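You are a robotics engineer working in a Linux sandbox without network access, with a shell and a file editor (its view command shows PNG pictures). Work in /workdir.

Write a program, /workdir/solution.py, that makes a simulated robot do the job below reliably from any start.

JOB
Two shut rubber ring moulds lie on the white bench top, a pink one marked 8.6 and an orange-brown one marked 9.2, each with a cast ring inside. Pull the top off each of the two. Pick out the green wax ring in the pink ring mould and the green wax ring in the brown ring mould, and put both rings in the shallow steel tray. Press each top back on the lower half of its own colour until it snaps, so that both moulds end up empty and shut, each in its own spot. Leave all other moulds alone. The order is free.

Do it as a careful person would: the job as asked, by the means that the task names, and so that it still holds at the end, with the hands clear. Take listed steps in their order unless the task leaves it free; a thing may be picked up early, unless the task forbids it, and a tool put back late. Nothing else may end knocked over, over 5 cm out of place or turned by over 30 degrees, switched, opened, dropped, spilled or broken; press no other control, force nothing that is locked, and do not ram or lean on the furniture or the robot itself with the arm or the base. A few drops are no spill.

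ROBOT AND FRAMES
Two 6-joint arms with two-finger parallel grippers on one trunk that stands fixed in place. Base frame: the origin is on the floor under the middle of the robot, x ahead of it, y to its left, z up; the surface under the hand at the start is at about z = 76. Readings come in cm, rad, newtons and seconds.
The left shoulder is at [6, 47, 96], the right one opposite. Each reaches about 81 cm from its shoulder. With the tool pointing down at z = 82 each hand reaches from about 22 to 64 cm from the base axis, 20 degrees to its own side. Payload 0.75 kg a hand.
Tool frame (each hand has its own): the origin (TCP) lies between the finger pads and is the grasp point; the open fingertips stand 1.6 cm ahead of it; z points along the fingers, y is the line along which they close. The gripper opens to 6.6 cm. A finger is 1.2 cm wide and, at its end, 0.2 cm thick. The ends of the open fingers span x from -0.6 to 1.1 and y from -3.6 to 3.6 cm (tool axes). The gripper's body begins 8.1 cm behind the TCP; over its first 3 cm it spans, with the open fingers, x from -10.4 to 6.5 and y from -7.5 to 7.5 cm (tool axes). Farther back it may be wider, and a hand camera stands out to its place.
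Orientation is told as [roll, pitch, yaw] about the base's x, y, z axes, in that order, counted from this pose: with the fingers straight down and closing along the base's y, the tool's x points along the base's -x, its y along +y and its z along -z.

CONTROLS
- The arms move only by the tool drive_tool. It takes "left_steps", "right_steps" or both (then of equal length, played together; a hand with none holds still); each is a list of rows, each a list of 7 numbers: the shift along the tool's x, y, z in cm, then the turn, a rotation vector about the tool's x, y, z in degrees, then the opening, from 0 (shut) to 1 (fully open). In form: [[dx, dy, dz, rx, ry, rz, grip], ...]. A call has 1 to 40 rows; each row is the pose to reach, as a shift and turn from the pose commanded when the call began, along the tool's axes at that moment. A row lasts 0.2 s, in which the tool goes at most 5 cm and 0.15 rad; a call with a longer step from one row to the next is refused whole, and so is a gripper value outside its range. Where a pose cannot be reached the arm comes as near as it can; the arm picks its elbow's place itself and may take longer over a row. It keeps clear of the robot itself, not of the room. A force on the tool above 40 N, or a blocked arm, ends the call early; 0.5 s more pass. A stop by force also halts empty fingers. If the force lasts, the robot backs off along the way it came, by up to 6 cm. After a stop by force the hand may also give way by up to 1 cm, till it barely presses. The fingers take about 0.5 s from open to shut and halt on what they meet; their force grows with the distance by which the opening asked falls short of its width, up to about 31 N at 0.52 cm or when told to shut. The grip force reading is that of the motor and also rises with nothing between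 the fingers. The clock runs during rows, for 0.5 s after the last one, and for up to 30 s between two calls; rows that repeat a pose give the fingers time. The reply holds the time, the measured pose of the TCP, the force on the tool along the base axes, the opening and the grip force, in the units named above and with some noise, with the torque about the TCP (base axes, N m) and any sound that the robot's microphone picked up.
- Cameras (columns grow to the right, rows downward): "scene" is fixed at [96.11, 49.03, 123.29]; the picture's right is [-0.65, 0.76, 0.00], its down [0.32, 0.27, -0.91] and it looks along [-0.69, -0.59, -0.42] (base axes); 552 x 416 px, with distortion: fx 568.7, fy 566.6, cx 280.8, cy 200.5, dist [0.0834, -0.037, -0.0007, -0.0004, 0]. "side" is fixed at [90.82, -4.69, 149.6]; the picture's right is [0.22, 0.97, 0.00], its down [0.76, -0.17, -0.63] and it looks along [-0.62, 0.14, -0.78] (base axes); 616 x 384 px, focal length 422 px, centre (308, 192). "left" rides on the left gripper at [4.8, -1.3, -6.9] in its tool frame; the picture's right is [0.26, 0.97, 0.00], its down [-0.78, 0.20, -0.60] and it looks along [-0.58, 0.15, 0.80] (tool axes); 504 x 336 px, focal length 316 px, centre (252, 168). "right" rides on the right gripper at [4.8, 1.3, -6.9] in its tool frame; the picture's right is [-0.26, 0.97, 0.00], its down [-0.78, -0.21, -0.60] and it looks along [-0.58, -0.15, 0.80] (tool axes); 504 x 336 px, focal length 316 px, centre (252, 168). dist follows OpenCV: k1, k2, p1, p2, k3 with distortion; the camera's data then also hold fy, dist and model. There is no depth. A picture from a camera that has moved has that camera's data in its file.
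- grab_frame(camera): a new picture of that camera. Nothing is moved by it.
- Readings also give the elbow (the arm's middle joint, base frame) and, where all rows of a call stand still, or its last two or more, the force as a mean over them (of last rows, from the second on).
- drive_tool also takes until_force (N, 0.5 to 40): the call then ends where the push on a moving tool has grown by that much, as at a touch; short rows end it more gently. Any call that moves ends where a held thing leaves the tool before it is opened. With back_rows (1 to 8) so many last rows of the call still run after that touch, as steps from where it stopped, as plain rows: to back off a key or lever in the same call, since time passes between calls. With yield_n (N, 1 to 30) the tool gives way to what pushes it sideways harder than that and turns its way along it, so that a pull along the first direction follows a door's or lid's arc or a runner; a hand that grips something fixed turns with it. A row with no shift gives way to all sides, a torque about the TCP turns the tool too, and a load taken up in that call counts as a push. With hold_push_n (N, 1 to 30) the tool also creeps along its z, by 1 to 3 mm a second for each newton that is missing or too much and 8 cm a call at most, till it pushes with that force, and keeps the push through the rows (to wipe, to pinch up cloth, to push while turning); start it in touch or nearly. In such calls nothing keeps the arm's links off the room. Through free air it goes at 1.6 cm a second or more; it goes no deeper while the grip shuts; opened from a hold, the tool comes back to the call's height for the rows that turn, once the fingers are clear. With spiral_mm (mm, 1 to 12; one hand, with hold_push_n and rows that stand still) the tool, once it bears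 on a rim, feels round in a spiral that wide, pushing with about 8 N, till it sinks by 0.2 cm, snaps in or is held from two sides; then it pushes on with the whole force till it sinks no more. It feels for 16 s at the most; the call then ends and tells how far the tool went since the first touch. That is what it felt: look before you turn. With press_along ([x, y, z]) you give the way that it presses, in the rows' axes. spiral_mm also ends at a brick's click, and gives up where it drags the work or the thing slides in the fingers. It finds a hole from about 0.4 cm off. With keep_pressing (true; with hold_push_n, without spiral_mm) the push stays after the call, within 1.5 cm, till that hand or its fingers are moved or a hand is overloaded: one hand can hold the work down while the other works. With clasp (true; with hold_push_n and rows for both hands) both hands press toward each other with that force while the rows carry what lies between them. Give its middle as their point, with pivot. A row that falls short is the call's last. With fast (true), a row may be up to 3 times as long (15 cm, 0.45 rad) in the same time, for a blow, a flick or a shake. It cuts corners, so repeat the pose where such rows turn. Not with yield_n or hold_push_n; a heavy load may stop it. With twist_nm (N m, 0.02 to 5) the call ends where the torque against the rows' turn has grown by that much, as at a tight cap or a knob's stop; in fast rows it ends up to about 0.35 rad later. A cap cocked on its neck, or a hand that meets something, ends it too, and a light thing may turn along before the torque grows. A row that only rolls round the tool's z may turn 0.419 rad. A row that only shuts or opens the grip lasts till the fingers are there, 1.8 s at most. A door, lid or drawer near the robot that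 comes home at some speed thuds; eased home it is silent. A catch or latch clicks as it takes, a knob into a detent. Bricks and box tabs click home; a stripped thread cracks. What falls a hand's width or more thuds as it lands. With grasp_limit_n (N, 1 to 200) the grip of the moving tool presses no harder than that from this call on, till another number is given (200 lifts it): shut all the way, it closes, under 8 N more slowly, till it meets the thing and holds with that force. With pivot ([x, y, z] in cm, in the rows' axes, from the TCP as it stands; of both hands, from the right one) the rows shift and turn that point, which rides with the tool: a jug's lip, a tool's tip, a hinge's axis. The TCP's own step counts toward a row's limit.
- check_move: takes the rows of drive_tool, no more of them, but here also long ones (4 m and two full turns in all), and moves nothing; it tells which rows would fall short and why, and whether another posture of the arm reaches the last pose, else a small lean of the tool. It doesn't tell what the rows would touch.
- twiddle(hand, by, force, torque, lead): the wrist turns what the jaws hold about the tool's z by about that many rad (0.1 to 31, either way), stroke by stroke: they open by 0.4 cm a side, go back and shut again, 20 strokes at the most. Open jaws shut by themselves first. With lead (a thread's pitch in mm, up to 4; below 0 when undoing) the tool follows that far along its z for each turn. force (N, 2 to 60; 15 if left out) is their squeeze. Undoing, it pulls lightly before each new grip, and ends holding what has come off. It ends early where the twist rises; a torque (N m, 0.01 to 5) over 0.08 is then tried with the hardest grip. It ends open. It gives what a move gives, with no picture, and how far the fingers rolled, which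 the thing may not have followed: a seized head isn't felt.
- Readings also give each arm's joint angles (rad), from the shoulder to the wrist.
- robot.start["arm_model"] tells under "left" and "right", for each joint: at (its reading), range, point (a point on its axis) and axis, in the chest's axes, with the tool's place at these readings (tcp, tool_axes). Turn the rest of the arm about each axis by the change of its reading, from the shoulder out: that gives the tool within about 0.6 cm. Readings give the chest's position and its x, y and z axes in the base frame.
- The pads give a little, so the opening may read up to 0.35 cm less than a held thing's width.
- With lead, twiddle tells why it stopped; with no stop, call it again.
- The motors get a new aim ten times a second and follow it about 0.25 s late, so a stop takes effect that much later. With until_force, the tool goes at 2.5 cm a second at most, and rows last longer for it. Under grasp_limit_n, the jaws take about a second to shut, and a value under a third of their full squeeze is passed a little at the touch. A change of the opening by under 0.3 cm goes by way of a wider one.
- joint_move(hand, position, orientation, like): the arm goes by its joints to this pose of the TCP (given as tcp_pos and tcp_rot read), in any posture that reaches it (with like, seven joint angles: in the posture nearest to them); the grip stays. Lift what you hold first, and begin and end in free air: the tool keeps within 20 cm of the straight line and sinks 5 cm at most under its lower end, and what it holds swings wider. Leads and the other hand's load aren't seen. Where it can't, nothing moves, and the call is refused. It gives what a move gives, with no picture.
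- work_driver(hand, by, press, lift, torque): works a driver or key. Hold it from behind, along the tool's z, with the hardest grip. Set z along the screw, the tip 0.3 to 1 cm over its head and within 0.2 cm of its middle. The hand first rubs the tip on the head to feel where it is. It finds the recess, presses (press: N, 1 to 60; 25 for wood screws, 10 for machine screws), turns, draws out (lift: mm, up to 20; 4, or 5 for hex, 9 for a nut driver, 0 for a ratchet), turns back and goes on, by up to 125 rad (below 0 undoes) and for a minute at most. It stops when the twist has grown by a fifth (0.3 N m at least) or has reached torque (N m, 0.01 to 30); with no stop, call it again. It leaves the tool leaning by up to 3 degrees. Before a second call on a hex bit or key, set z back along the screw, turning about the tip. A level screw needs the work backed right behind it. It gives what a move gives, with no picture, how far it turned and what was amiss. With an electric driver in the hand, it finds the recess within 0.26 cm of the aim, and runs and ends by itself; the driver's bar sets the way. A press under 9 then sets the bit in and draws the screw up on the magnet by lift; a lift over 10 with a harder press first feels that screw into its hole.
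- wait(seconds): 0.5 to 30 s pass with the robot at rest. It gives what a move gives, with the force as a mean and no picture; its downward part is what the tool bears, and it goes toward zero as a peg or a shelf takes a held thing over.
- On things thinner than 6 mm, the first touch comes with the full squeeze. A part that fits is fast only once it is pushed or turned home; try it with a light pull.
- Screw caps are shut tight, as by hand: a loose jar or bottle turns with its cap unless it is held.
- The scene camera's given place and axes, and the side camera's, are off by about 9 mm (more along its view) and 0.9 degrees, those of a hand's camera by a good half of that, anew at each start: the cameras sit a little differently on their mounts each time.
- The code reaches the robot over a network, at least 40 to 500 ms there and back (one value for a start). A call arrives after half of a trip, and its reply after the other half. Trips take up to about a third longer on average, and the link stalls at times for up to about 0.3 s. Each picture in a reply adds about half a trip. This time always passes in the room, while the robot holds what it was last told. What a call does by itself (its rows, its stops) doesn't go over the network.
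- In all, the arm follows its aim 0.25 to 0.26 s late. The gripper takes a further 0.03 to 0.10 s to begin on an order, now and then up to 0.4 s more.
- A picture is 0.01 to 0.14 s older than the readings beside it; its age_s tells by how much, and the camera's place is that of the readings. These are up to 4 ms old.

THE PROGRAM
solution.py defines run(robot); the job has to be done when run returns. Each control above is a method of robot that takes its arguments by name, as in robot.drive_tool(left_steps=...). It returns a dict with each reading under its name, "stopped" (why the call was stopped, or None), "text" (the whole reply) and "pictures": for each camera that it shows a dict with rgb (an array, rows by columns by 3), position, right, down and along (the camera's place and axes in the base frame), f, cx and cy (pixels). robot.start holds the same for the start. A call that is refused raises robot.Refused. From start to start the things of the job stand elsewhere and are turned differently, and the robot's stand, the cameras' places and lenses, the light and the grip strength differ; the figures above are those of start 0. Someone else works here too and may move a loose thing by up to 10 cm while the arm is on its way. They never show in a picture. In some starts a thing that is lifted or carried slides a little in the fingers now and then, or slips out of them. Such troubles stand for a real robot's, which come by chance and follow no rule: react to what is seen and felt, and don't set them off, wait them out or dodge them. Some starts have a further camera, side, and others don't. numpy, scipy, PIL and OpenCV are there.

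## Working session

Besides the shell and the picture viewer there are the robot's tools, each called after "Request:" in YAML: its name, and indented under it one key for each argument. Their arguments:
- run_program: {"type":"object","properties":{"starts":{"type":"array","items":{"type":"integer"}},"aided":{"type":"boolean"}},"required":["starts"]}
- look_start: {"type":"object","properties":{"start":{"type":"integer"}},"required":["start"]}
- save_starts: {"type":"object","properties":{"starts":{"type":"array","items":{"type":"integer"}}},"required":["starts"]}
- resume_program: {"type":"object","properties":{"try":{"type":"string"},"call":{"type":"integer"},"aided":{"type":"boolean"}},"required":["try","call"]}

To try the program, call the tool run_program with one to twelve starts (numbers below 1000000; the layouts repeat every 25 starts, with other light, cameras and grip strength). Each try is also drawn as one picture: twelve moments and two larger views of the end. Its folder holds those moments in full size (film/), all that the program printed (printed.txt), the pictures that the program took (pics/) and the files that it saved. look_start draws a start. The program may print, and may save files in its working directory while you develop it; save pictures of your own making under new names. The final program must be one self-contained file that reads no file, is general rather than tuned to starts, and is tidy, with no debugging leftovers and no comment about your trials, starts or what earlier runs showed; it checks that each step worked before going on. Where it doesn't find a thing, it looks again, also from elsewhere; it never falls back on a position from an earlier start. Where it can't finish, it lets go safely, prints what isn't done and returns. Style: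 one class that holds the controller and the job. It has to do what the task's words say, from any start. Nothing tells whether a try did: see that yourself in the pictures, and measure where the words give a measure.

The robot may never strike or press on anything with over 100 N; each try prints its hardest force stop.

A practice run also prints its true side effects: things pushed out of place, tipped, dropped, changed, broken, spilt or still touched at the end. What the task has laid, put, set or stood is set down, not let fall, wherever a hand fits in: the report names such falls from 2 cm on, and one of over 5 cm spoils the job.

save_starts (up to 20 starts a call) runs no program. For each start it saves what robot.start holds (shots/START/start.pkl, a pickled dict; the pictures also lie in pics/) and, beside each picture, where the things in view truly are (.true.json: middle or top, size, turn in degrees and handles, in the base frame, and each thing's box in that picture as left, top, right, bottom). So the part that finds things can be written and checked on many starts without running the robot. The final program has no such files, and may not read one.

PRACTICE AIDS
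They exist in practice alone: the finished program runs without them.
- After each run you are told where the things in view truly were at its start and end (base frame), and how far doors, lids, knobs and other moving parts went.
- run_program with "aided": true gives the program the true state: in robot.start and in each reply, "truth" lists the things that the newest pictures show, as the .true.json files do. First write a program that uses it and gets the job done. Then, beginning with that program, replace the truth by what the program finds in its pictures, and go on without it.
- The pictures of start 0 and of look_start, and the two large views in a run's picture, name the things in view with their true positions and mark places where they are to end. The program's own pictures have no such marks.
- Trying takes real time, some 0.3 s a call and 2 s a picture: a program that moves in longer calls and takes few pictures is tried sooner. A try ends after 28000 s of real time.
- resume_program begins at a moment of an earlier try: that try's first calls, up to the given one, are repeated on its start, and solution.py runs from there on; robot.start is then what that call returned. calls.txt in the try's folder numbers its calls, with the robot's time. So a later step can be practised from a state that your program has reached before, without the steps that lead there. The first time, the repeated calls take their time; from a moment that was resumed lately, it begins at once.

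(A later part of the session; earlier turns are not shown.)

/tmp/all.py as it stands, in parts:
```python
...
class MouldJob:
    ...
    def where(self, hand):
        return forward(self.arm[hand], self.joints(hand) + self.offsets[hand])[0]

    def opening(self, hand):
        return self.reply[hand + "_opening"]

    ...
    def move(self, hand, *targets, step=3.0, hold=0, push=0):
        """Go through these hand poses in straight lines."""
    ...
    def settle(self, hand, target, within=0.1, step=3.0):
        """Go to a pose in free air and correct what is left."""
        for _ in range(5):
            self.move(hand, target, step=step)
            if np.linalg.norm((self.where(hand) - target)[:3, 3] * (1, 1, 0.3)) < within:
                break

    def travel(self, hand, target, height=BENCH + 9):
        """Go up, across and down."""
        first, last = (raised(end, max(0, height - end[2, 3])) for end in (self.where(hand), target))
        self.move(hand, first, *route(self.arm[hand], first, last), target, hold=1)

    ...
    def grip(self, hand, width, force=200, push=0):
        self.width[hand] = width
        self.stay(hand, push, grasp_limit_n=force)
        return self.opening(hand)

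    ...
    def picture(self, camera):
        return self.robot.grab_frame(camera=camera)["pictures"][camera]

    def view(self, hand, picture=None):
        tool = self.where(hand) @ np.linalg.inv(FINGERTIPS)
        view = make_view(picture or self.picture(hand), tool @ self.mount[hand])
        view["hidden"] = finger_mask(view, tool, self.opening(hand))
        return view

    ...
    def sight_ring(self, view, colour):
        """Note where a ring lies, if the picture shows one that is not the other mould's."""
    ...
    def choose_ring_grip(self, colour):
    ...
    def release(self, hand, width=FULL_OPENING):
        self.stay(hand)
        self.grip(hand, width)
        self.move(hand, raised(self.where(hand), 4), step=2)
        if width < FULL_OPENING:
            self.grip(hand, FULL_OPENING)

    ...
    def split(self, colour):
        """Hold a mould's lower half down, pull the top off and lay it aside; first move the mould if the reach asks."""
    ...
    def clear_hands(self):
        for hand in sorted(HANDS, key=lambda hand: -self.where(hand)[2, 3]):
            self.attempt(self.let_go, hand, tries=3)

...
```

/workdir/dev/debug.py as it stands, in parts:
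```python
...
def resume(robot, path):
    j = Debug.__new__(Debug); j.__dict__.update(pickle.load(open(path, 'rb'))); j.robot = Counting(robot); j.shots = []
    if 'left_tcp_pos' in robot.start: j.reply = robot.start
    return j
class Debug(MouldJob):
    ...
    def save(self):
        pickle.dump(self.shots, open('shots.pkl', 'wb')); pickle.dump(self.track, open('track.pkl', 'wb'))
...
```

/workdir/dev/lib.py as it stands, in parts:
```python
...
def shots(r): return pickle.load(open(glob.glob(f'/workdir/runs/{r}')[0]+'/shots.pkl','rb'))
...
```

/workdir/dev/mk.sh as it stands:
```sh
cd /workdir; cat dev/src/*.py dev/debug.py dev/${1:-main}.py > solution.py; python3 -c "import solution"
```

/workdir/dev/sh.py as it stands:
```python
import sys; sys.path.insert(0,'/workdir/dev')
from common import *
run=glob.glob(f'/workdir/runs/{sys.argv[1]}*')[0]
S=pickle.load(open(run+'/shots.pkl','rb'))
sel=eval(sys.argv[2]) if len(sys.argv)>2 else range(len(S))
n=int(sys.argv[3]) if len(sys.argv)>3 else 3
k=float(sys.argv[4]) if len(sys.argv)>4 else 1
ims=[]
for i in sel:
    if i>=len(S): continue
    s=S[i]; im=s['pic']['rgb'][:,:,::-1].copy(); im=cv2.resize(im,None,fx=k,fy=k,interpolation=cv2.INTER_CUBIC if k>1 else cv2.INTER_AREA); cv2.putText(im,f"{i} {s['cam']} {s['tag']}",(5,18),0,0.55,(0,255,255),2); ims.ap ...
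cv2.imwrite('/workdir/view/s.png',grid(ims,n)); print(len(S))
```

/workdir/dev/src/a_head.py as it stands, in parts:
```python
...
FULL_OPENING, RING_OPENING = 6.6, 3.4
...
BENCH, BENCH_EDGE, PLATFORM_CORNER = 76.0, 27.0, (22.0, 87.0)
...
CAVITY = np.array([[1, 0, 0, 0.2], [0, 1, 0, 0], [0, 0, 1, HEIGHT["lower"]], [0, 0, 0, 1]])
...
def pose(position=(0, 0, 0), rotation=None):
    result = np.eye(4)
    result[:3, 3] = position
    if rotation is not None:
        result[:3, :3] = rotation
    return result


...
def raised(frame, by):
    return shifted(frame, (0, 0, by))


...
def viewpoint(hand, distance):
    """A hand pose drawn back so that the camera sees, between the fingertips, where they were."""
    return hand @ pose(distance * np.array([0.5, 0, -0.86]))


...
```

```bash
cd /workdir; awk '/STEP pink move_ring/{c++} c>=1' runs/018_start118/log.txt | cut -c1-190 | sed -n 1,125p
```

```text
STEP pink move_ring
CHECKPOINT c154 247.0 call 154
251.1 finish/move_ring/seek_tray/look_at/travel right [ 52.44 -20.19  99.14] [86. 15.] err [ 0.1  -0.09 -0.12] 0.4 F[-17.0, -7.9, -6.0] o 6.56  
   picture 29 right
tray [54.37  2.93 76.  ] h74.0 t0.0 0.8459102
255.9 finish/move_ring/travel left [39.21 11.45 83.51] [44.  0.] err [-0.03  0.04 -0.1 ] 0.1 F[-13.2, 15.1, -0.1] o 6.58  
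      T wax ring [40.8, 14.4, 77.6] yaw -46.0 tilt 4 z [76.9, 78.3]
   picture 30 left
   ring [41.12 13.13 77.78] h40.0 t0.0 0.7625929
   sight pink lower [41.06 13.05 76.05] h43.5 t0.1
257.8 grip left (3.4,) -> 3.42 gf 0.2 at [39.2  11.46 83.42] 
259.0 finish/move_ring/settle left [41.2  13.18 78.83] [43.  0.] err [-0.16  0.04  0.1 ] 0.3 F[4.0, -4.1, 5.1] o 3.42  
259.9 finish/move_ring/settle left [41.2  13.18 78.83] [43.  0.] err [-0.04  0.05  0.06] 0.1 F[-8.8, 9.6, 2.2] o 3.42  
261.4 finish/move_ring left [41.2  13.18 77.73] [43.  0.] err [ 0.11 -0.14  0.16] 0.4 F[0.7, -0.6, 4.4] o 3.42  
262.8 grip left (0,) -> 1.37 gf 4.4 at [41.31 13.08 77.88] 
      T ring mould [40.1, 13.5, 77.0] yaw -45.0 tilt 0 z [76.0, 78.0]
      T wax ring [40.9, 14.3, 77.6] yaw -46.0 tilt 4 z [76.9, 78.2]
TROUBLE move_ring the fingers have missed the ring of the pink mould
266.1 finish/clear_hands/let_go/park/travel right [ 33.98 -34.    92.  ] [30.  0.] err [-0.05 -0.12  0.01] 0.0 F[10.8, 6.2, 0.5] o 6.56  
      T ring mould [40.4, 13.1, 77.0] yaw -45.0 tilt 0 z [76.0, 78.0]
      T wax ring [41.1, 13.9, 77.6] yaw -45.0 tilt 5 z [76.8, 78.3]
268.3 finish/clear_hands/let_go left [41.22 13.14 81.88] [44.  0.] err [-0.01  0.02 -0.08] 0.2 F[-2.4, 2.1, -8.5] o 0.0  
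      T ring mould [40.4, 13.2, 77.0] yaw -45.0 tilt 0 z [76.0, 78.0]
269.6 grip left (6.6,) -> 6.6 gf 0.0 at [41.21 13.18 81.89] 
273.4 finish/clear_hands/let_go/park/travel left [33.98 34.   92.  ] [-30.   0.] err [-0.08  0.14 -0.04] 0.2 F[10.7, -6.1, -1.4] o 6.6  
276.8 finish/take_stock/look_at/travel left [34.37 19.52 97.36] [-44.  -5.] err [-0.01  0.07  0.02] 0.2 F[-11.4, 11.9, -6.3] o 6.6  
   picture 31 left
279.6 finish/take_stock/look_at/travel left [38.04 23.24 91.52] [-83.  -5.] err [-0.05  0.13 -0.01] 0.3 F[2.1, -2.4, 7.0] o 6.6  
   picture 32 left
283.5 finish/take_stock/look_at/travel left [32.3  17.01 91.52] [-3. -5.] err [-0.06 -0.01 -0.05] 0.2 F[8.2, -7.8, -3.2] o 6.6  
   picture 33 left
heap [41.41 12.54 76.07] h44.2 t0.0 [36.94 20.53 76.23] h43.7 t0.8 [0.98 0.01 1.52] 423 510
290.2 finish/seek_ring/look_at/travel left [39.32 14.98 87.43] [-44. -15.] err [ 0.04  0.13 -0.13] 0.3 F[-17.6, 14.7, -3.1] o 6.6  
   picture 34 left
   ring [41.61 12.72 77.78] h48.0 t0.0 0.69218516
   sight pink lower [41.43 12.55 76.  ] h44.1 t0.0
STEP pink move_ring
CHECKPOINT c177 290.2 call 177
293.6 finish/move_ring/seek_tray/look_at/park/travel left [33.98 34.   92.  ] [-30.   0.] err [-0.18 -0.19  0.19] 0.3 F[13.6, -7.9, 1.0] o 6.6  
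296.9 finish/move_ring/seek_tray/look_at/travel right [ 52.7  -20.29  99.14] [86. 15.] err [ 0.07 -0.15 -0.09] 0.3 F[-21.0, -9.0, -7.3] o 6.56  
   picture 35 right
tray [54.37  2.93 76.  ] h74.0 t0.0 0.85836303
301.8 finish/move_ring/travel left [39.59 10.78 83.51] [44.  0.] err [-0.09 -0.04  0.02] 0.3 F[-12.8, 14.7, -0.1] o 6.6  
   picture 36 left
   ring [41.5  12.65 77.78] h40.0 t0.0 0.7290537
   sight pink lower [41.41 12.55 76.04] h44.0 t0.1
303.7 grip left (3.4,) -> 3.39 gf 0.1 at [39.49 10.72 83.54] 
305.0 finish/move_ring/settle left [41.55 12.69 78.82] [44.  0.] err [-0.02  0.19 -0.09] 0.2 F[4.2, -4.0, 5.6] o 3.39  
305.9 finish/move_ring/settle left [41.55 12.69 78.82] [44.  0.] err [-0.15  0.15 -0.17] 0.4 F[-11.0, 10.7, 1.8] o 3.39  
306.7 finish/move_ring/settle left [41.55 12.69 78.82] [44.  0.] err [-0.06  0.03 -0.16] 0.0 F[1.4, -2.4, -1.9] o 3.39  
308.2 finish/move_ring left [41.55 12.69 77.72] [44.  0.] err [ 0.06 -0.07  0.16] 0.3 F[0.4, -0.5, 4.9] o 3.39  
309.5 grip left (0,) -> 1.86 gf 8.6 at [41.51 12.67 77.76] 
      T ring mould [40.5, 13.1, 77.0] yaw -46.0 tilt 0 z [76.0, 78.0]
      T wax ring [41.3, 13.8, 77.6] yaw -48.0 tilt 14 z [76.7, 78.6]
311.3 finish/move_ring left [41.51 12.67 78.56] [44.  0.] err [ 0.04 -0.02  0.12] 0.1 F[4.3, -3.8, -6.8] o 0.01  
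      T ring mould [40.7, 12.9, 77.0] yaw -48.0 tilt 0 z [76.0, 78.0]
      T wax ring [41.5, 13.6, 77.6] yaw -49.0 tilt 14 z [76.7, 78.6]
312.4 finish/move_ring/carry left [41.55 12.66 79.48] [44.  0.] err [-0.01  0.02  0.  ] 0.1 F[-0.8, 0.6, -8.2] o 0.01  
317.0 finish/move_ring/carry left [55.2   5.81 79.48] [-70.  30.] err [-0.07 -0.05 -0.15] 0.4 F[-21.0, 14.8, 3.3] o 0.01  
318.5 finish/move_ring/seek_tray/look_at/travel right [ 52.7  -20.29  99.14] [86. 15.] err [ 0.1  -0.1   0.22] 0.3 F[19.9, 9.1, 3.0] o 6.56  
   picture 37 right
tray [54.37  2.93 76.  ] h74.0 t0.0 0.6583253
320.4 finish/move_ring left [55.2   5.81 77.88] [-70.  30.] err [-0.11 -0.02 -0.13] 0.3 F[5.7, -4.0, 5.4] o 0.01  
321.7 finish/move_ring left [55.2   5.81 77.13] [-70.  30.] err [-0.08 -0.06 -0.06] 0.2 F[-2.6, 1.2, 5.6] o 0.01  
322.9 stay left 0 at [55.13  5.77 77.04] F[2.1, -0.8, -1.4] 
324.4 grip left (3.4,) -> 3.4 gf 0.1 at [55.12  5.76 77.06] 
325.7 finish/move_ring/release left [55.12  5.76 81.06] [-70.  30.] err [ 0.02 -0.02  0.32] 0.2 F[2.4, -2.5, -8.8] o 3.4  
327.0 grip left (6.6,) -> 6.63 gf 0.1 at [55.14  5.77 81.52] 
330.3 finish/move_ring/park/travel right [ 33.98 -34.    92.  ] [30.  0.] err [0.05 0.01 0.09] 0.1 F[12.2, 6.9, 0.5] o 6.56  
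333.0 finish/move_ring/seek_ring/look_at/travel left [50.73  9.44 84.13] [-40.   5.] err [-0.05  0.01 -0.16] 0.3 F[-22.3, 20.9, -2.2] o 6.63  
   picture 38 left
   ring [53.18 -0.1  76.3 ] h80.0 t0.0 0.64863646
   sight pink lower None
335.9 finish/move_ring/seek_ring/look_at/travel left [46.05  7.11 89.01] [-9.  5.] err [-0.2   0.1  -0.07] 0.3 F[20.6, -19.7, -0.3] o 6.63  
   picture 39 left
   ring [53.17  0.05 76.3 ] h80.0 t0.0 0.6089884
   sight pink lower None
339.5 finish/move_ring/seek_ring/look_at/travel left [52.21 14.45 89.01] [-72.   5.] err [-0.18  0.01 -0.14] 0.2 F[-19.5, 12.8, -1.9] o 6.63  
   picture 40 left
   ring [53.12 -0.19 76.3 ] h80.0 t0.0 0.74652016
   sight pink lower None
343.3 finish/move_ring/seek_ring/look_at/park/travel left [33.98 34.   92.  ] [-30.   0.] err [0.1  0.23 0.05] 0.1 F[12.9, -6.7, -0.5] o 6.63  
347.4 finish/move_ring/seek_ring/look_at/travel right [49.55 -0.22 81.68] [47. 25.] err [-0.06 -0.07 -0.11] 0.4 F[-13.6, -15.5, 2.0] o 6.56  
   picture 41 right
   ring [53.29 -0.08 76.3 ] h80.0 t0.0 0.83685243
   sight pink lower None
350.0 finish/move_ring/seek_ring/look_at/travel right [51.17 -4.82 87.22] [70. 15.] err [-0.03 -0.   -0.05] 0.2 F[-21.5, -17.8, -3.0] o 6.56  
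   picture 42 right
   ring [53.12  0.01 76.3 ] h72.0 t0.0 0.8360146
   sight pink lower None
353.4 finish/move_ring/seek_ring/look_at/travel right [44.85  1.07 87.22] [25. 15.] err [ 0.02 -0.1  -0.16] 0.3 F[-16.4, -23.0, -3.1] o 6.56  
   picture 43 right
   ring [53.23 -0.24 76.3 ] h80.0 t0.0 0.7165166
   sight pink lower None
TROUBLE move_ring the ring of the pink mould is not to be seen
359.0 finish/clear_hands/let_go/park/travel right [ 33.98 -34.    92.  ] [30.  0.] err [-0.13 -0.07  0.13] 0.2 F[11.8, 6.5, -1.8] o 6.56  
362.4 finish/take_stock/look_at/travel left [34.74 19.04 97.35] [-44.  -5.] err [ 0.01  0.05 -0.01] 0.3 F[-12.5, 12.6, -6.4] o 6.63  
   picture 44 left
365.1 finish/take_stock/look_at/travel left [38.2  23.19 91.69] [-83.  -5.] err [ 0.13 -0.02 -0.04] 0.3 F[3.9, -3.3, 5.3] o 6.63  
   picture 45 left
369.0 finish/take_stock/look_at/travel left [32.39 16.88 91.69] [-3. -5.] err [ 0.02 -0.05  0.01] 0.1 F[13.4, -12.0, 0.2] o 6.63  
   picture 46 left
heap [41.71 12.25 76.07] h41.4 t0.0 [36.95 20.5  76.2 ] h43.5 t2.1 [ 0.97 -0.01  1.51] 429 490
376.2 finish/seek_ring/look_at/travel left [50.73  9.44 84.13] [-40.   5.] err [-0.02 -0.02 -0.3 ] 0.3 F[-24.3, 18.9, -1.7] o 6.63  
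   picture 47 left
   ring [53.18  0.   76.3 ] h80.0 t0.0 0.6478148
   sight pink lower None
379.2 finish/seek_ring/look_at/travel left [46.05  7.11 89.01] [-9.  5.] err [-0.05  0.11  0.01] 0.2 F[22.5, -20.8, -1.0] o 6.63  
   picture 48 left
   ring [53.17  0.06 76.3 ] h80.0 t0.0 0.58590025
   sight pink lower None
382.8 finish/seek_ring/look_at/travel left [52.21 14.45 89.01] [-72.   5.] err [-0.13  0.06 -0.15] 0.5 F[-24.7, 16.6, -4.4] o 6.63  
   picture 49 left
   ring [53.11 -0.19 76.3 ] h80.0 t0.0 0.75053805
   sight pink lower None
386.6 finish/seek_ring/look_at/park/travel left [33.98 34.   92.  ] [-30.   0.] err [-0.04  0.13  0.06] 0.2 F[12.6, -7.3, -1.9] o 6.63  
390.7 finish/seek_ring/look_at/travel right [49.55 -0.22 81.68] [47. 25.] err [ 0.1  -0.04 -0.1 ] 0.2 F[-8.8, -9.2, 3.3] o 6.56  
   picture 50 right
   ring [53.28 -0.08 76.3 ] h80.0 t0.0 0.8306582
   sight pink lower None
393.3 finish/seek_ring/look_at/travel right [51.17 -4.82 87.22] [70. 15.] err [ 0.02  0.01 -0.16] 0.2 F[-22.0, -17.5, -3.1] o 6.56  
   picture 51 right
   ring [53.22  0.01 76.3 ] h72.0 t0.0 0.82977307
   sight pink lower None
396.7 finish/seek_ring/look_at/travel right [44.85  1.07 87.22] [25. 15.] err [-0.14 -0.03 -0.15] 0.3 F[-17.2, -23.4, -3.0] o 6.56  
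```

```bash
cd /workdir; for d in runs/01[678]_*; do echo -n "$(basename $d): "; grep -A1 -E "finish/move_ring (left|right)" $d/log.txt | grep -B1 "grip .* (0,)" | grep -v "^--" | sed -E 's/.*move_ring (l|r)[a-z]* \[[^]]*\] (\[[^]]*\]) err (\[[^]]*\]) [0-9.]* F\[[^,]*,[^,]*,([^]]*)\].*/\1 e\3 F\4/; s/.*-> ([0-9.]*) gf ([0-9.]*) at \[.* ([0-9.]+) *\].*/o\1 z\3 |/' | tr '\n' ' ' | tr -s ' '; echo; done; python3 dev/sh.py 018_start118 "[30,34,36,45]" 2 1.5
```

```text
016_start1: 
016_start14: 
016_start6: 
017_start102: 
017_start103: 
017_start104: 
017_start105: 
017_start108: 
017_start110: 
017_start111: 
017_start112: 
017_start115: 
017_start116: 
018_start104: r e[-0.06 -0.01 -0.05] F 4.9 o2.24 z77.63 | l e[ 0.02 -0.01 0.03] F 6.1 o2.2 z77.7 | l e[ 0.09 -0.09 0.13] F 5.4 o2.22 z77.64 | l e[-0.03 0.05 -0.01] F 5.5 o2.23 z77.59 | 
018_start111: r e[ 0.02 -0.08 -0.01] F 6.3 o2.22 z77.66 | l e[-0.03 -0.03 0.07] F 4.7 o2.2 z77.71 | 
018_start115: r e[ 0.02 -0. -0.02] F 6.9 o2.2 z77.67 | l e[ 0.08 -0.13 0.11] F 5.2 o2.22 z77.64 | 
018_start117: r e[-0.01 0.06 -0. ] F 4.6 o2.23 z77.64 | l e[ 0.06 -0.05 -0.04] F 6.5 o2.19 z77.68 | 
018_start118: r e[ 0. -0.01 0.01] F 7.3 o2.23 z77.71 | l e[ 0.11 -0.14 0.16] F 4.4 o1.37 z77.88 | l e[ 0.06 -0.07 0.16] F 4.9 o1.86 z77.76 | 
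018_start119: l e[ 0.02 -0.05 0.12] F 4.9 o2.19 z77.64 | 
018_start120: r e[-0. 0.04 -0.02] F 12.2 o2.23 z77.68 | l e[0.01 0.08 0.1 ] F 6.1 o2.21 z77.71 | l e[-0.04 -0.01 -0.04] F 5.2 o2.22 z77.67 | 
018_start121: r e[0. 0.1 0.08] F 2.9 o2.24 z77.67 | l e[-0.02 -0.07 -0.01] F 7.0 o2.22 z77.69 | 
018_start122: l e[-0.03 0.03 -0.14] F 7.2 o2.22 z77.61 | l e[ 0.17 -0.17 0.15] F 4.7 o2.2 z77.73 | l e[ 0.09 -0.1 0.17] F 6.0 o2.23 z77.7 | 
018_start123: l e[ 0.04 -0.01 -0.06] F 7.1 o2.22 z77.64 | l e[-0.04 -0.01 -0.05] F 6.7 o2.25 z77.64 | 
73
```

View /workdir/view/s.png

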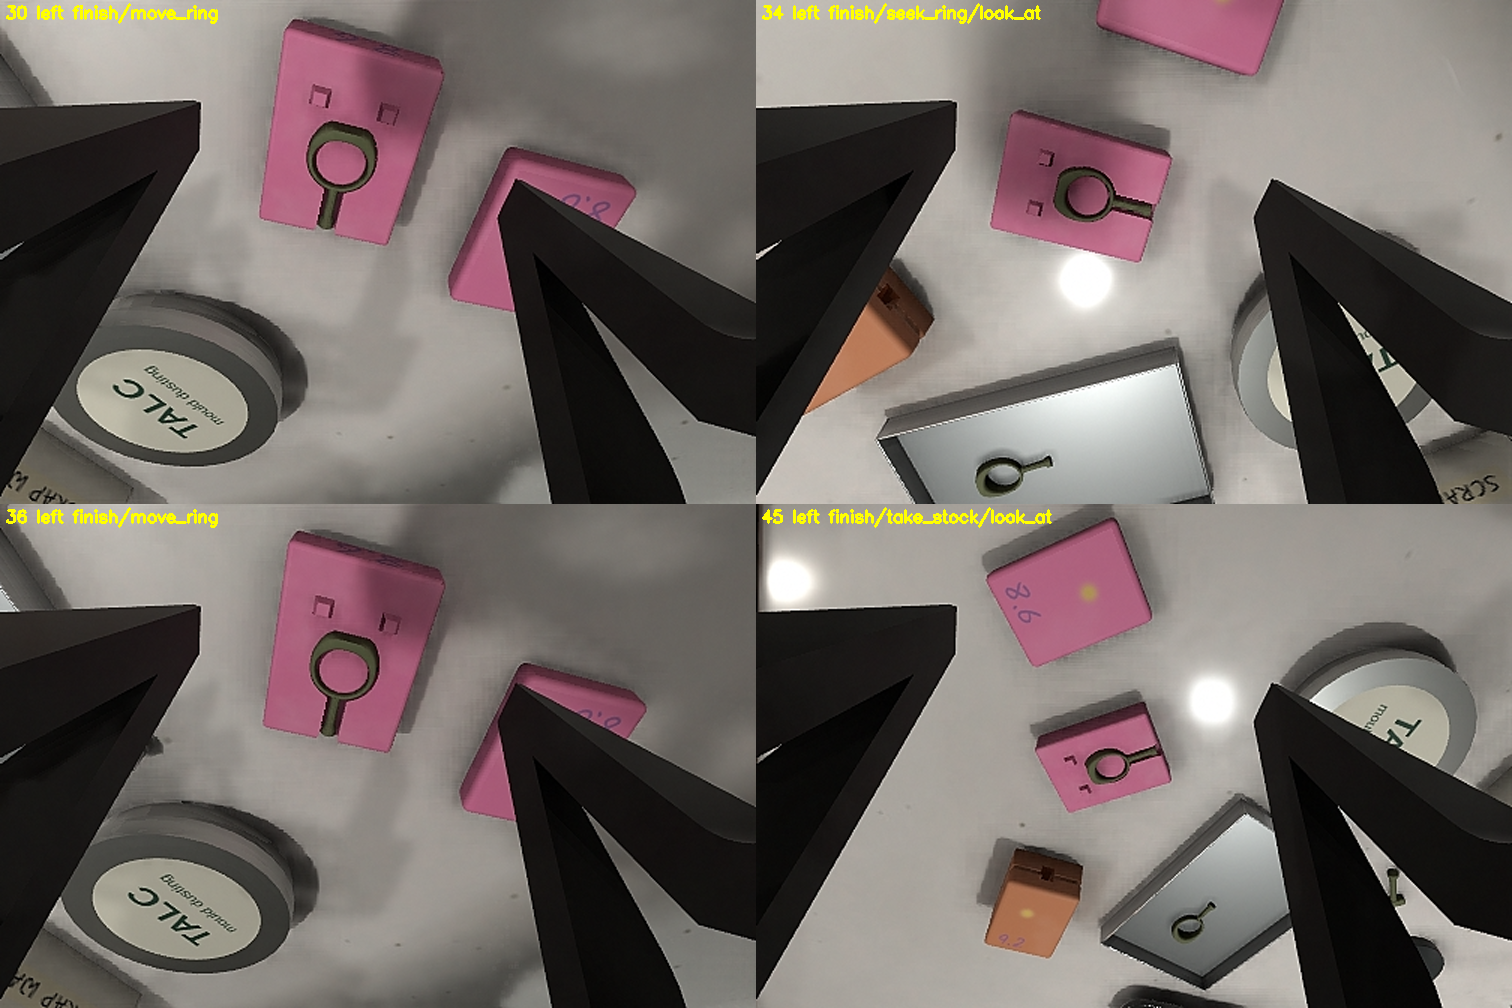

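```bash
cd /workdir; grep -E "move_ring(/carry)? |^tray|wax ring|   ring " runs/018_start120/log.txt | cut -c1-150 | head -60
```

```text
      T wax ring [41.1, 14.0, 77.6] yaw -90.0 tilt 4 z [76.9, 78.3]
      T wax ring [40.0, 1.1, 77.6] yaw 0.0 tilt 4 z [76.9, 78.3]
tray [53.76  2.15 76.  ] h100.0 t0.0 0.83866584
      T wax ring [39.8, 0.9, 77.6] yaw 1.0 tilt 4 z [76.9, 78.3]
   ring [40.24  0.03 77.78] h88.0 t0.0 0.7685745
127.9 finish/move_ring right [40.32  0.17 77.68] [90. -0.] err [-0.    0.04 -0.02] 0.2 F[9.0, 16.6, 12.2] o 3.39  
      T wax ring [39.8, 0.9, 77.7] yaw 0.0 tilt 1 z [77.0, 78.3]
130.7 finish/move_ring right [40.29  0.23 78.48] [90.  0.] err [0.1  0.12 0.06] 0.2 F[-3.1, -3.0, -8.0] o 2.22  
      T wax ring [39.8, 1.0, 78.5] yaw 0.0 tilt 2 z [77.9, 79.2]
131.9 finish/move_ring/carry right [40.39  0.34 79.54] [90. -0.] err [-0.06 -0.05 -0.08] 0.1 F[1.6, 0.8, -8.1] o 2.22  
      T wax ring [39.8, 0.9, 79.5] yaw 0.0 tilt 2 z [78.9, 80.1]
134.5 finish/move_ring/carry right [54.11  0.18 79.54] [44. 30.] err [-0.08 -0.26 -0.16] 0.3 F[3.7, 4.7, 5.2] o 2.22  
      T wax ring [54.1, 0.4, 79.8] yaw -45.0 tilt 28 z [78.3, 81.3]
      T wax ring [54.1, 0.3, 79.6] yaw -46.0 tilt 28 z [78.2, 81.1]
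      T wax ring [54.1, 0.3, 79.6] yaw -46.0 tilt 28 z [78.1, 81.1]
tray [53.9   2.58 76.  ] h98.0 t0.0 0.5009694
138.3 finish/move_ring right [54.11  0.18 77.88] [44. 30.] err [-0.13 -0.21 -0.14] 0.5 F[-16.7, -19.3, 5.0] o 2.22  
      T wax ring [54.0, 0.5, 78.2] yaw -46.0 tilt 28 z [76.7, 79.7]
139.7 finish/move_ring right [54.11  0.18 77.13] [44. 30.] err [ 0.02 -0.04  0.17] 0.2 F[-15.7, -16.8, 6.9] o 2.23  
      T wax ring [54.2, 0.6, 77.7] yaw -46.0 tilt 27 z [76.3, 79.1]
      T wax ring [54.2, 0.6, 77.7] yaw -46.0 tilt 26 z [76.3, 79.1]
      T wax ring [54.5, 1.0, 76.7] yaw -45.0 tilt 4 z [76.0, 77.4]
   ring [54.52  0.49 76.3 ] h48.0 t0.0 0.82687855
      T wax ring [41.1, 14.1, 77.6] yaw -90.0 tilt 4 z [76.9, 78.3]
      T wax ring [41.0, 14.3, 77.8] yaw -90.0 tilt 4 z [77.1, 78.5]
      T wax ring [40.6, 14.9, 78.0] yaw -45.0 tilt 4 z [77.4, 78.7]
      T wax ring [40.8, 15.1, 77.6] yaw -45.0 tilt 4 z [76.9, 78.3]
      T wax ring [40.9, 15.0, 77.6] yaw -44.0 tilt 4 z [76.9, 78.3]
      T wax ring [40.8, 14.9, 77.6] yaw -45.0 tilt 4 z [76.9, 78.3]
      T wax ring [40.8, 14.8, 77.6] yaw -45.0 tilt 4 z [76.9, 78.3]
      T wax ring [40.6, 14.9, 77.6] yaw -45.0 tilt 4 z [76.9, 78.3]
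      T wax ring [40.6, 14.8, 77.6] yaw -45.0 tilt 4 z [76.9, 78.3]
      T wax ring [40.6, 14.7, 77.6] yaw -45.0 tilt 4 z [76.9, 78.3]
tray [54.07  1.39 76.  ] h98.0 t0.0 0.86307234
   ring [40.65 14.05 77.78] h48.0 t0.0 0.72929657
286.5 finish/move_ring left [40.6  14.18 77.72] [45.  0.] err [0.01 0.08 0.1 ] 0.1 F[1.6, -3.0, 6.1] o 3.41  
      T wax ring [40.8, 15.3, 77.6] yaw -45.0 tilt 4 z [76.9, 78.3]
289.7 finish/move_ring left [40.56 14.4  78.51] [45.  0.] err [-0.03  0.01 -0.09] 0.1 F[0.7, -0.5, 0.7] o 0.11  stopped in row 3 (left hand): the held
      T wax ring [40.9, 15.6, 77.6] yaw -45.0 tilt 4 z [76.9, 78.3]
TROUBLE move_ring the left arm was stopped: stopped in row 3 (left hand): the held thing left the tool; the commanded pose is now the measured one
   ring [40.8  14.97 77.78] h48.0 t0.0 0.69800276
tray [54.07  1.39 76.  ] h98.0 t0.0 0.8338166
   ring [40.88 14.88 77.78] h48.0 t0.0 0.74481064
337.6 finish/move_ring left [40.88 14.97 77.72] [45.  0.] err [-0.04 -0.01 -0.04] 0.1 F[-1.6, 1.3, 5.2] o 3.38  
      T wax ring [40.9, 15.6, 77.6] yaw -44.0 tilt 4 z [76.9, 78.3]
340.9 finish/move_ring left [40.79 14.93 78.47] [45.  0.] err [ 0.   -0.07  0.08] 0.2 F[-1.8, 0.9, -9.3] o 2.21  
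      T wax ring [40.8, 15.6, 78.5] yaw -44.0 tilt 4 z [77.8, 79.2]
342.3 finish/move_ring/carry left [40.79 14.86 79.75] [45.  0.] err [-0.02 -0.02 -0.03] 0.0 F[1.1, 0.5, -10.0] o 2.21  
      T wax ring [40.8, 15.5, 79.6] yaw -44.0 tilt 4 z [78.9, 80.3]
347.2 finish/move_ring/carry left [53.65  4.36 79.75] [-72.  40.] err [-0.03  0.09  0.01] 0.1 F[-18.4, 10.4, 4.9] o 2.21  
      T wax ring [53.4, 3.7, 80.4] yaw -161.0 tilt 36 z [78.7, 82.1]
tray [54.07  1.39 76.  ] h98.0 t0.0 0.5892717
351.0 finish/move_ring left [53.65  4.36 77.99] [-72.  40.] err [-0.13 -0.   -0.04] 0.3 F[-14.9, 11.4, 5.4] o 2.21  
      T wax ring [53.2, 3.6, 78.6] yaw -161.0 tilt 35 z [76.9, 80.3]
352.4 finish/move_ring left [53.65  4.36 77.24] [-72.  40.] err [-0.05 -0.08  0.19] 0.4 F[-1.3, 0.8, 5.2] o 2.21  
      T wax ring [53.3, 3.5, 78.1] yaw -161.0 tilt 36 z [76.4, 79.7]
      T wax ring [53.3, 3.6, 77.9] yaw -161.0 tilt 34 z [76.3, 79.5]
      T wax ring [53.5, 3.0, 77.0] yaw -162.0 tilt 6 z [76.2, 77.8]
      T wax ring [54.5, 1.0, 76.7] yaw -45.0 tilt 5 z [76.0, 77.5]
   ring [54.48  0.5  76.3 ] h48.0 t0.0 0.78952557
```

```bash
cd /workdir; cat > dev/rp.py <<'EOF'
import sys,glob,re,numpy as np
np.set_printoptions(precision=2,suppress=True)
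for d in sorted(sum((glob.glob(f'/workdir/runs/{r}*') for r in sys.argv[1:]),[])):
    L=open(d+'/log.txt').read().split('\n')
    for i,l in enumerate(L):
        m=re.match(r'[\d.]+ grip (\w+) \(0,\) -> ([\d.]+) gf ([\d.]+) at \[([^]]*)\]',l)
        if not m or float(m[2])>3.5: continue
        at=np.array(m[4].split(),float)
        def ring(ls):
            for x in ls:
                k=re.match(r' +T wax ring \[([^]]*)\] yaw (\S+) tilt (\d+)',x)
                if k:
                    p=np.array(k[1].split(','),float)
                    if np.linalg.norm((p-at)[:2])<3.5: return p,float(k[2]),int(k[3])
        j=i+1
        while L[j].startswith('  '): j+=1
        k=j+1
        while L[k].startswith('  '): k+=1
        p=i-1
        while L[p].startswith('  '): p-=1
        b=ring(L[:i][::-1]); g=ring(L[i:j]) or b; a=ring(L[j:k]) or g
        h=np.radians(b[1]+90); R=np.array([[np.cos(h),np.sin(h),0],[-np.sin(h),np.cos(h),0],[0,0,1]])
        e=re.search(r'\[([^]]*)\] (\[[^]]*\]) err \[([^]]*)\].*F(\[[^]]*\])',L[p]); pre=np.array(e[1].split(),float)+np.array(e[3].split(),float)
        print(d[-12:],m[1][0],e[2],'e',R@np.array(e[3].split(),float),'Fz',e[4].split(',')[2],'hand',R@(at-pre),'z',at[2],'o',m[2],'gf',m[3],'ring',R@(g[0]-b[0]),g[2],'lift',R@(a[0]-g[0]),re.search(r' o (\S+)',L[j])[1] if ' o ' in L[j] else '', 'SLIP' if 'held' in L[j] else '')
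EOF
python3 dev/rp.py 016 017 018 | tr -s ' '
```

```text
s/016_start1 r [90. -0.] e [-0.01 -0.06 -0.05] Fz 5.0] hand [-0.12 0.01 -0.01] z 77.69 o 2.22 gf 12.5 ring [0.1 0. 0.1] 3 lift [ 0. -0.1 0.9] 2.22 
s/016_start1 l [44. 0.] e [-0.03 0.13 -0.01] Fz 8.9] hand [-0.02 0.05 0.01] z 77.7 o 2.26 gf 7.6 ring [-0. 0.14 0. ] 4 lift [0.07 0.07 0.9 ] 2.21 
/016_start14 r [136. 0.] e [-0.01 0.11 -0.04] Fz 6.5] hand [-0.01 -0.01 0. ] z 77.65 o 2.2 gf 13.5 ring [0. 0. 0.] 4 lift [0.07 0.07 0.9 ] 2.19 
/016_start14 l [44. 0.] e [ 0.02 0.06 -0.05] Fz 5.8] hand [0. 0. 0.] z 77.67 o 2.23 gf 14.3 ring [0. 0. 0.] 4 lift [-0. 0.14 0.9 ] 2.23 
s/016_start6 r [91. -0.] e [-0.01 -0.04 -0.01] Fz 9.4] hand [-0.1 -0.02 -0.01] z 77.73 o 2.21 gf 14.3 ring [ 0. -0.1 0. ] 3 lift [-0.1 0.1 0.7] 2.21 
s/016_start6 l [28. 0.] e [ 0.04 0.06 -0.04] Fz 3.9] hand [ 0. 0.01 -0.02] z 77.68 o 2.23 gf 13.1 ring [ 0.09 -0.05 0. ] 3 lift [-0.09 0.05 0.7 ] 2.22 
017_start102 r [91. 0.] e [-0.25 0.15 -0.15] Fz 7.0] hand [ 0.01 -0.12 0. ] z 77.64 o 2.23 gf 12.5 ring [0.1 0.1 0. ] 5 lift [-0. -0.1 1. ] 2.21 
017_start102 l [45. 0.] e [-0.04 0.07 -0.03] Fz 3.6] hand [ 0.06 0.01 -0.04] z 77.64 o 2.21 gf 12.3 ring [0.07 0.07 0. ] 3 lift [0. 0. 0.7] 2.21 
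017_start103 l [-89. 0.] e [0.08 0.01 0.02] Fz 6.6] hand [ 0.12 -0.01 -0.02] z 77.63 o 2.21 gf 13.2 ring [0. 0. 0.] 4 lift [ 0.1 -0.1 0.9] 2.21 
017_start103 l [44. 0.] e [0.06 0.03 0.02] Fz 7.0] hand [0.02 0.02 0.01] z 77.74 o 2.25 gf 12.9 ring [0. 0. 0.] 4 lift [ 0.14 -0. 0.8 ] 2.19 
017_start104 r [91. 0.] e [-0.13 0.04 -0.14] Fz 5.2] hand [-0.18 0.04 -0.01] z 77.62 o 2.25 gf 12.8 ring [0. 0. 0.] 4 lift [-0.1 0.1 0.8] 2.24 
017_start105 r [91. 0.] e [-0.07 0.06 -0.14] Fz 7.4] hand [0. 0. 0.] z 77.63 o 2.24 gf 12.7 ring [0.1 0.1 0.1] 3 lift [ 0.1 -0.1 1.1] 2.23 
017_start105 l [44. 0.] e [ 0.01 0.08 -0.05] Fz 4.9] hand [-0.06 0.02 -0.07] z 77.62 o 2.19 gf 13.9 ring [0. 0. 0.] 4 lift [0. 0. 0.8] 2.19 
017_start108 l [-88. 0.] e [-0.04 -0.04 0.05] Fz 4.6] hand [ 0.25 0.23 -0.11] z 77.68 o 2.22 gf 12.6 ring [0.2 0.2 0. ] 3 lift [-0. -0.1 0.9] 2.21 
017_start108 l [45. 0.] e [-0.04 0.04 -0.05] Fz 6.7] hand [ 0.03 0.1 -0.03] z 77.64 o 2.23 gf 12.8 ring [-0. 0.14 0. ] 4 lift [ 0.14 -0. 0.8 ] 2.19 
017_start110 r [89. 0.] e [-0.08 0.03 -0.09] Fz 4.7] hand [-0.01 0.02 -0.03] z 77.63 o 2.22 gf 12.6 ring [-0. 0.1 0. ] 4 lift [-0.1 -0. 0.6] 2.19 
017_start110 l [29. 0.] e [-0.02 0.1 -0.02] Fz 7.5] hand [-0. -0.02 0. ] z 77.7 o 2.23 gf 12.7 ring [0.05 0.09 0. ] 4 lift [0. 0. 0.7] 2.22 
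017_start111 r [90. 15.] e [-0.15 -0. 0.08] Fz 8.4] hand [-0.17 0.01 0. ] z 77.84 o 2.08 gf 13.2 ring [-0. 0.1 0. ] 9 lift [0. 0. 0.] 0.03 SLIP
017_start111 l [45. 0.] e [ 0.15 -0.16 0.48] Fz 6.5] hand [0.11 0.04 0.01] z 78.24 o 0.49 gf 0.0 ring [0. 0. 0.] 4 lift [0. 0. 0.] 
017_start111 l [45. 0.] e [ 0.13 -0.21 0.42] Fz 5.3] hand [ 0.06 0.1 -0.11] z 78.03 o 0.33 gf 0.7 ring [ 0. -0.14 0. ] 4 lift [0. 0. 0.] 
017_start111 l [45. 0.] e [ 0.1 -0.17 0.49] Fz 5.9] hand [ 0.07 0.06 -0.05] z 78.17 o 0.45 gf 0.1 ring [0. 0. 0.] 4 lift [0. 0. 0.] 
017_start111 l [45. 0.] e [ 0.16 -0.18 0.49] Fz 5.3] hand [ 0.04 0.09 -0.13] z 78.09 o 0.39 gf 0.2 ring [0. 0. 0.] 4 lift [0. 0. 0.] 
017_start111 l [45. 0.] e [ 0.14 -0.11 0.5 ] Fz 6.6] hand [ 0.06 0.06 -0.14] z 78.11 o 0.4 gf 0.0 ring [0. 0. 0.] 4 lift [0. 0. 0.] 
017_start111 l [45. 0.] e [ 0.12 -0.19 0.56] Fz 6.4] hand [ 0.04 0.04 -0.08] z 78.21 o 0.6 gf 0.1 ring [0. 0. 0.] 4 lift [0. 0. 0.] 
017_start111 l [45. 0.] e [ 0.13 -0.18 0.47] Fz 5.4] hand [ 0.06 0.1 -0.12] z 78.09 o 0.56 gf 0.1 ring [0. 0. 0.] 4 lift [0. 0. 0.] 
017_start111 l [45. 0.] e [ 0.04 -0.16 0.45] Fz 4.3] hand [ 0.13 0.21 -0.19] z 77.99 o 0.0 gf 4.0 ring [-0. -0.14 0. ] 4 lift [0. 0. 0.] 
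017_start111 l [46. 0.] e [ 0.18 -0.08 0.46] Fz 4.4] hand [ 0.11 0.06 -0.09] z 78.09 o 0.4 gf 0.2 ring [0. 0. 0.] 4 lift [0. 0. 0.] 
017_start111 l [46. 0.] e [ 0.21 -0.09 0.34] Fz 4.7] hand [ 0.04 0.1 -0.07] z 78.02 o 0.44 gf 0.1 ring [0. 0. 0.] 4 lift [0. 0. 0.] 
017_start112 r [90. 0.] e [-0.16 0.06 -0.13] Fz 7.1] hand [-0.08 0.01 0.02] z 77.68 o 2.22 gf 12.5 ring [0. 0.2 0.1] 4 lift [-0. -0.1 0.7] 2.22 
017_start112 l [44. 0.] e [-0.02 -0.02 0.05] Fz 5.9] hand [ 0.02 0.06 -0.07] z 77.68 o 2.23 gf 12.5 ring [0. 0. 0.] 4 lift [ 0.49 -0.07 0. ] 0.41 SLIP
017_start112 l [44. 0.] e [0.04 0.1 0.03] Fz 5.2] hand [-0.01 0.05 -0.1 ] z 77.66 o 2.24 gf 12.6 ring [0.21 0.22 0. ] 3 lift [0. 0. 0.7] 2.23 
017_start115 r [91. 0.] e [ 0.15 -0.18 0.04] Fz 2.0] hand [-0.11 0.08 -0.19] z 77.66 o 2.2 gf 15.5 ring [ 0. -0.1 0. ] 3 lift [ 0.1 -0.1 1. ] 2.19 
017_start115 l [30. 0.] e [-0.44 0.2 -0.1 ] Fz 13.1] hand [-0.04 -0.1 -0.01] z 77.63 o 2.2 gf 15.0 ring [-0.04 0.14 0. ] 5 lift [-0.13 0.18 0.3 ] 2.2 Traceback (most recent call last):
  File "/workdir/dev/rp.py", line 22, in <module>
    h=np.radians(b[1]+90); R=np.array([[np.cos(h),np.sin(h),0],[-np.sin(h),np.cos(h),0],[0,0,1]])
                 ~^^^
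TypeError: 'NoneType' object is not subscriptable
```

```bash
cd /workdir; sed -i 's/^        h=np.radians(b\[1\]/        if b is None: continue\n        h=np.radians(b[1]/' dev/rp.py; python3 dev/rp.py 017_start116 018 | tr -s ' '
```

```text
017_start116 r [91. -0.] e [ 0.04 -0. -0.09] Fz 5.8] hand [ 0.01 0.04 -0.01] z 77.66 o 2.23 gf 12.0 ring [0. 0. 0.] 3 lift [ 0.1 -0.1 1.1] 2.21 
017_start116 l [45. 0.] e [ 0.03 0.05 -0.02] Fz 4.7] hand [-0.03 0.08 -0.07] z 77.66 o 2.21 gf 12.2 ring [0.42 0.15 0. ] 4 lift [1.48 0.1 0. ] 0.34 SLIP
017_start116 l [46. 0.] e [-0.01 0. -0.01] Fz 4.2] hand [-0.05 0.13 -0.12] z 77.61 o 2.26 gf 12.4 ring [0. 0.14 0. ] 4 lift [0. 0. 0.8] 2.2 
018_start104 r [91. -0.] e [-0.01 0.06 -0.05] Fz 4.9] hand [-0.12 0. -0.01] z 77.63 o 2.24 gf 12.6 ring [-0.1 0. 0. ] 4 lift [ 0.1 -0.1 0.8] 2.23 
018_start104 l [44. 0.] e [ 0.01 -0.02 0.03] Fz 6.1] hand [-0.01 0.04 -0.05] z 77.7 o 2.2 gf 12.5 ring [0.28 0. 0. ] 4 lift [0.28 0.29 0. ] 0.28 SLIP
018_start104 l [44. 0.] e [ 0. -0.13 0.13] Fz 5.4] hand [-0.02 0.2 -0.21] z 77.64 o 2.22 gf 11.5 ring [0.28 0.01 0. ] 4 lift [0.28 0.01 0. ] 0.0 SLIP
018_start104 l [44. 0.] e [ 0.01 0.06 -0.01] Fz 5.5] hand [-0. 0.1 -0.12] z 77.59 o 2.23 gf 12.9 ring [0.06 0.21 0. ] 4 lift [0. 0. 0.7] 2.22 
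018_start111 r [91. -0.] e [-0.08 -0.02 -0.01] Fz 6.3] hand [-0.01 -0.05 -0.02] z 77.66 o 2.22 gf 13.2 ring [-0. -0.1 0. ] 4 lift [-0.1 0.1 0.7] 2.21 
018_start111 l [45. 0.] e [-0.04 -0. 0.07] Fz 4.7] hand [ 0.03 0.07 -0.09] z 77.71 o 2.2 gf 13.8 ring [0.07 0.07 0. ] 4 lift [0.07 0.07 0.8 ] 2.2 
018_start115 r [90. 0.] e [ 0. -0.02 -0.02] Fz 6.9] hand [ 0.01 -0.05 0. ] z 77.67 o 2.2 gf 13.0 ring [ 0. -0.1 0. ] 3 lift [0.1 0. 0.7] 2.19 
018_start115 l [44. 0.] e [-0.03 -0.15 0.11] Fz 5.2] hand [ 0.01 0.18 -0.2 ] z 77.64 o 2.22 gf 15.9 ring [0.07 0.07 0. ] 4 lift [0. 0. 0.5] 2.21 
018_start117 r [91. -0.] e [0.06 0.01 0. ] Fz 4.6] hand [-0.04 0.04 -0.05] z 77.64 o 2.23 gf 13.5 ring [0. 0.1 0. ] 3 lift [0. 0. 0.5] 2.22 
018_start117 l [45. 0.] e [ 0.01 -0.08 -0.04] Fz 6.5] hand [-0.01 0.07 -0.01] z 77.68 o 2.19 gf 13.4 ring [0.14 0. 0. ] 3 lift [0. 0. 0.6] 2.19 
018_start118 r [90. -0.] e [-0.01 0. 0.01] Fz 7.3] hand [-0.03 0.05 0.03] z 77.71 o 2.23 gf 11.3 ring [-0.1 0. 0. ] 5 lift [ 0.1 -0. 0.9] 2.23 
018_start118 l [43. 0.] e [-0.02 -0.18 0.16] Fz 4.4] hand [ 0.03 0.03 -0.01] z 77.88 o 1.37 gf 4.4 ring [ 0. -0.14 0. ] 4 lift [0. 0. 0.] 
018_start118 l [44. 0.] e [-0.01 -0.09 0.16] Fz 4.9] hand [-0.04 0.11 -0.12] z 77.76 o 1.86 gf 8.6 ring [ 0.07 -0.21 0. ] 14 lift [ 0. -0.28 0. ] 0.01 
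018_start119 r [90. 0.] e [-0.05 0.03 -0.14] Fz 7.7] hand [-0.12 0.02 0.04] z 77.59 o 2.22 gf 15.1 ring [-0.1 0.1 0. ] 4 lift [0. 0. 0.6] 2.22 
018_start119 l [43. 0.] e [-0.02 -0.05 0.12] Fz 4.9] hand [-0.04 0.2 -0.19] z 77.64 o 2.19 gf 15.1 ring [0.21 0.08 0. ] 3 lift [-0.07 0.07 0.7 ] 2.19 
018_start120 r [90. -0.] e [ 0.04 -0. -0.02] Fz 12.2] hand [0.02 0.03 0.02] z 77.68 o 2.23 gf 13.0 ring [0. 0. 0.1] 1 lift [ 0.1 -0. 0.8] 2.22 
018_start120 l [45. 0.] e [0.06 0.05 0.1 ] Fz 6.1] hand [ 0.06 0.13 -0.11] z 77.71 o 2.21 gf 12.5 ring [0.57 0.28 0. ] 4 lift [0.28 0.14 0. ] 0.11 SLIP
018_start120 l [45. 0.] e [-0.04 0.02 -0.04] Fz 5.2] hand [-0.06 0.01 -0.01] z 77.67 o 2.22 gf 10.2 ring [0. 0. 0.] 4 lift [-0.07 0.07 0.9 ] 2.21 
018_start121 r [90. -0.] e [0.1 0. 0.08] Fz 2.9] hand [-0.03 0.04 -0.09] z 77.67 o 2.24 gf 12.8 ring [0. 0. 0.] 4 lift [-0. 0.1 0.7] 2.23 
018_start121 l [44. 0.] e [-0.06 -0.04 -0.01] Fz 7.0] hand [ 0.01 0.06 -0.02] z 77.69 o 2.22 gf 14.4 ring [0. 0. 0.] 4 lift [0.07 0.07 0.8 ] 2.21 
018_start122 l [-89. 0.] e [ 0.03 0.03 -0.14] Fz 7.2] hand [0.02 0.08 0.01] z 77.61 o 2.22 gf 13.0 ring [0. 0.1 0. ] 3 lift [0. 0. 0.6] 2.21 
018_start122 l [44. 0.] e [ 0.01 -0.24 0.15] Fz 4.7] hand [ 0.01 0.17 -0.15] z 77.73 o 2.2 gf 12.7 ring [ 0.43 -0.13 0. ] 3 lift [1.34 0.12 0.4 ] 0.12 SLIP
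018_start122 l [48. 0.] e [-0.01 -0.13 0.17] Fz 6.0] hand [ 0.04 0.16 -0.15] z 77.7 o 2.23 gf 13.3 ring [ 0.07 -0.07 0.1 ] 7 lift [-0.07 0.07 0.6 ] 2.23 
018_start123 l [-90. 0.] e [-0.01 -0.04 -0.06] Fz 7.1] hand [-0.01 0.15 -0.02] z 77.64 o 2.22 gf 13.7 ring [-0. 0.1 0.2] 3 lift [0. 0. 0.7] 2.22 
018_start123 l [44. 0.] e [-0.04 0.02 -0.05] Fz 6.7] hand [-0. 0.04 -0.02] z 77.64 o 2.25 gf 13.9 ring [-0. 0.14 0. ] 5 lift [0. 0. 0.7] 2.21 
```

```bash
cd /workdir; grep -B1 CHECKPOINT runs/018_start104/log.txt | grep -v "^--" | paste - - ; grep -B1 CHECKPOINT runs/018_start122/log.txt | grep -v "^--"| paste - -
cat > dev/x4.py <<'EOF'

def run(robot):
    j = resume(robot, CK); colour = COL
    def ringtruth():
        j.picture(hand); j.shots.pop()
        t = min((t for t in j.truth if t['name']=='wax ring'), key=lambda t: np.linalg.norm(np.array(t['centre'])-j.where(hand)[:3,3]))
        return np.array(t['centre']), t['tilt']
    try:
        j.ring[colour] = j.place[colour,'lower'] @ CAVITY
        hand, hold = j.choose_ring_grip(colour)
        for force, dx in CASES:
            j.travel(hand, raised(viewpoint(j.ring[colour] @ hold, 5.5), 1), BENCH + 5)
            j.sight_ring(j.view(hand), colour)
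            target = j.ring[colour] @ pose((dx,0,0)) @ hold; R = j.ring[colour][:3,:3].T
            j.grip(hand, RING_OPENING)
            j.settle(hand, raised(target, 1), 0.12)
            j.move(hand, raised(target, -0.1), step=0.3)
            e0 = R@(j.where(hand)-target)[:3,3]
            j.move(hand, raised(target, -0.3), push=3)
            e = R@(j.where(hand)-target)[:3,3]; fz = j.reply[hand+'_force'][2]
            b,_ = ringtruth()
            o = j.grip(hand, 0, force=force, push=8); g,tg = ringtruth(); z=(j.where(hand)-target)[2,3]; st=''
            try: j.move(hand, raised(j.where(hand), 0.15), hold=4)
            except RuntimeError: st='SLIP'
            a,ta = ringtruth()
            print(force, dx, j.ring_state[colour], e0, e, fz, f'z{z:.2f} o', o, R@(g-b), tg, 'then', j.opening(hand), R@(a-g), ta, st)
            if st: j.clear_hands(); continue
            j.move(hand, raised(j.where(hand), -0.15))
            j.release(hand, RING_OPENING)
    except Exception: print(traceback.format_exc()[-600:])
    finally: j.save()
EOF
(cat dev/x4.py; echo "CK='/workdir/runs/018_start104/c143.pkl'; COL='pink'; CASES=[(15,d) for d in (0,0.3,0.6,0.9,-0.3,0.15,0.45,-0.6,0)]") > dev/xx.py; ls runs/018_start104/
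```

```text
STEP brown split	CHECKPOINT c32 55.8 call 32
STEP brown move_ring	CHECKPOINT c58 95.8 call 58
STEP brown shut	CHECKPOINT c83 137.7 call 83
STEP pink split	CHECKPOINT c112 169.3 call 112
STEP pink split	CHECKPOINT c123 186.0 call 123
STEP pink move_ring	CHECKPOINT c148 226.4 call 148
STEP pink move_ring	CHECKPOINT c171 268.5 call 171
STEP pink move_ring	CHECKPOINT c195 313.5 call 195
STEP pink shut	CHECKPOINT c218 352.1 call 218
STEP brown split	CHECKPOINT c32 59.6 call 32
STEP brown move_ring	CHECKPOINT c58 100.6 call 58
STEP brown shut	CHECKPOINT c81 135.6 call 81
STEP pink split	CHECKPOINT c111 170.7 call 111
STEP pink split	CHECKPOINT c122 188.1 call 122
STEP pink move_ring	CHECKPOINT c146 229.4 call 146
STEP pink move_ring	CHECKPOINT c169 273.3 call 169
STEP pink shut	CHECKPOINT c196 316.5 call 196
c112.pkl
c123.pkl
c148.pkl
c171.pkl
c195.pkl
c218.pkl
c32.pkl
c58.pkl
c83.pkl
calls.txt
film
film.png
log.txt
pics
printed.txt
shots.pkl
solution.py
start.pkl
track.pkl
```

```bash
cd /workdir; sed -i 's/c143/c148/' dev/xx.py; sh dev/mk.sh xx
```

```text
(no output)
```

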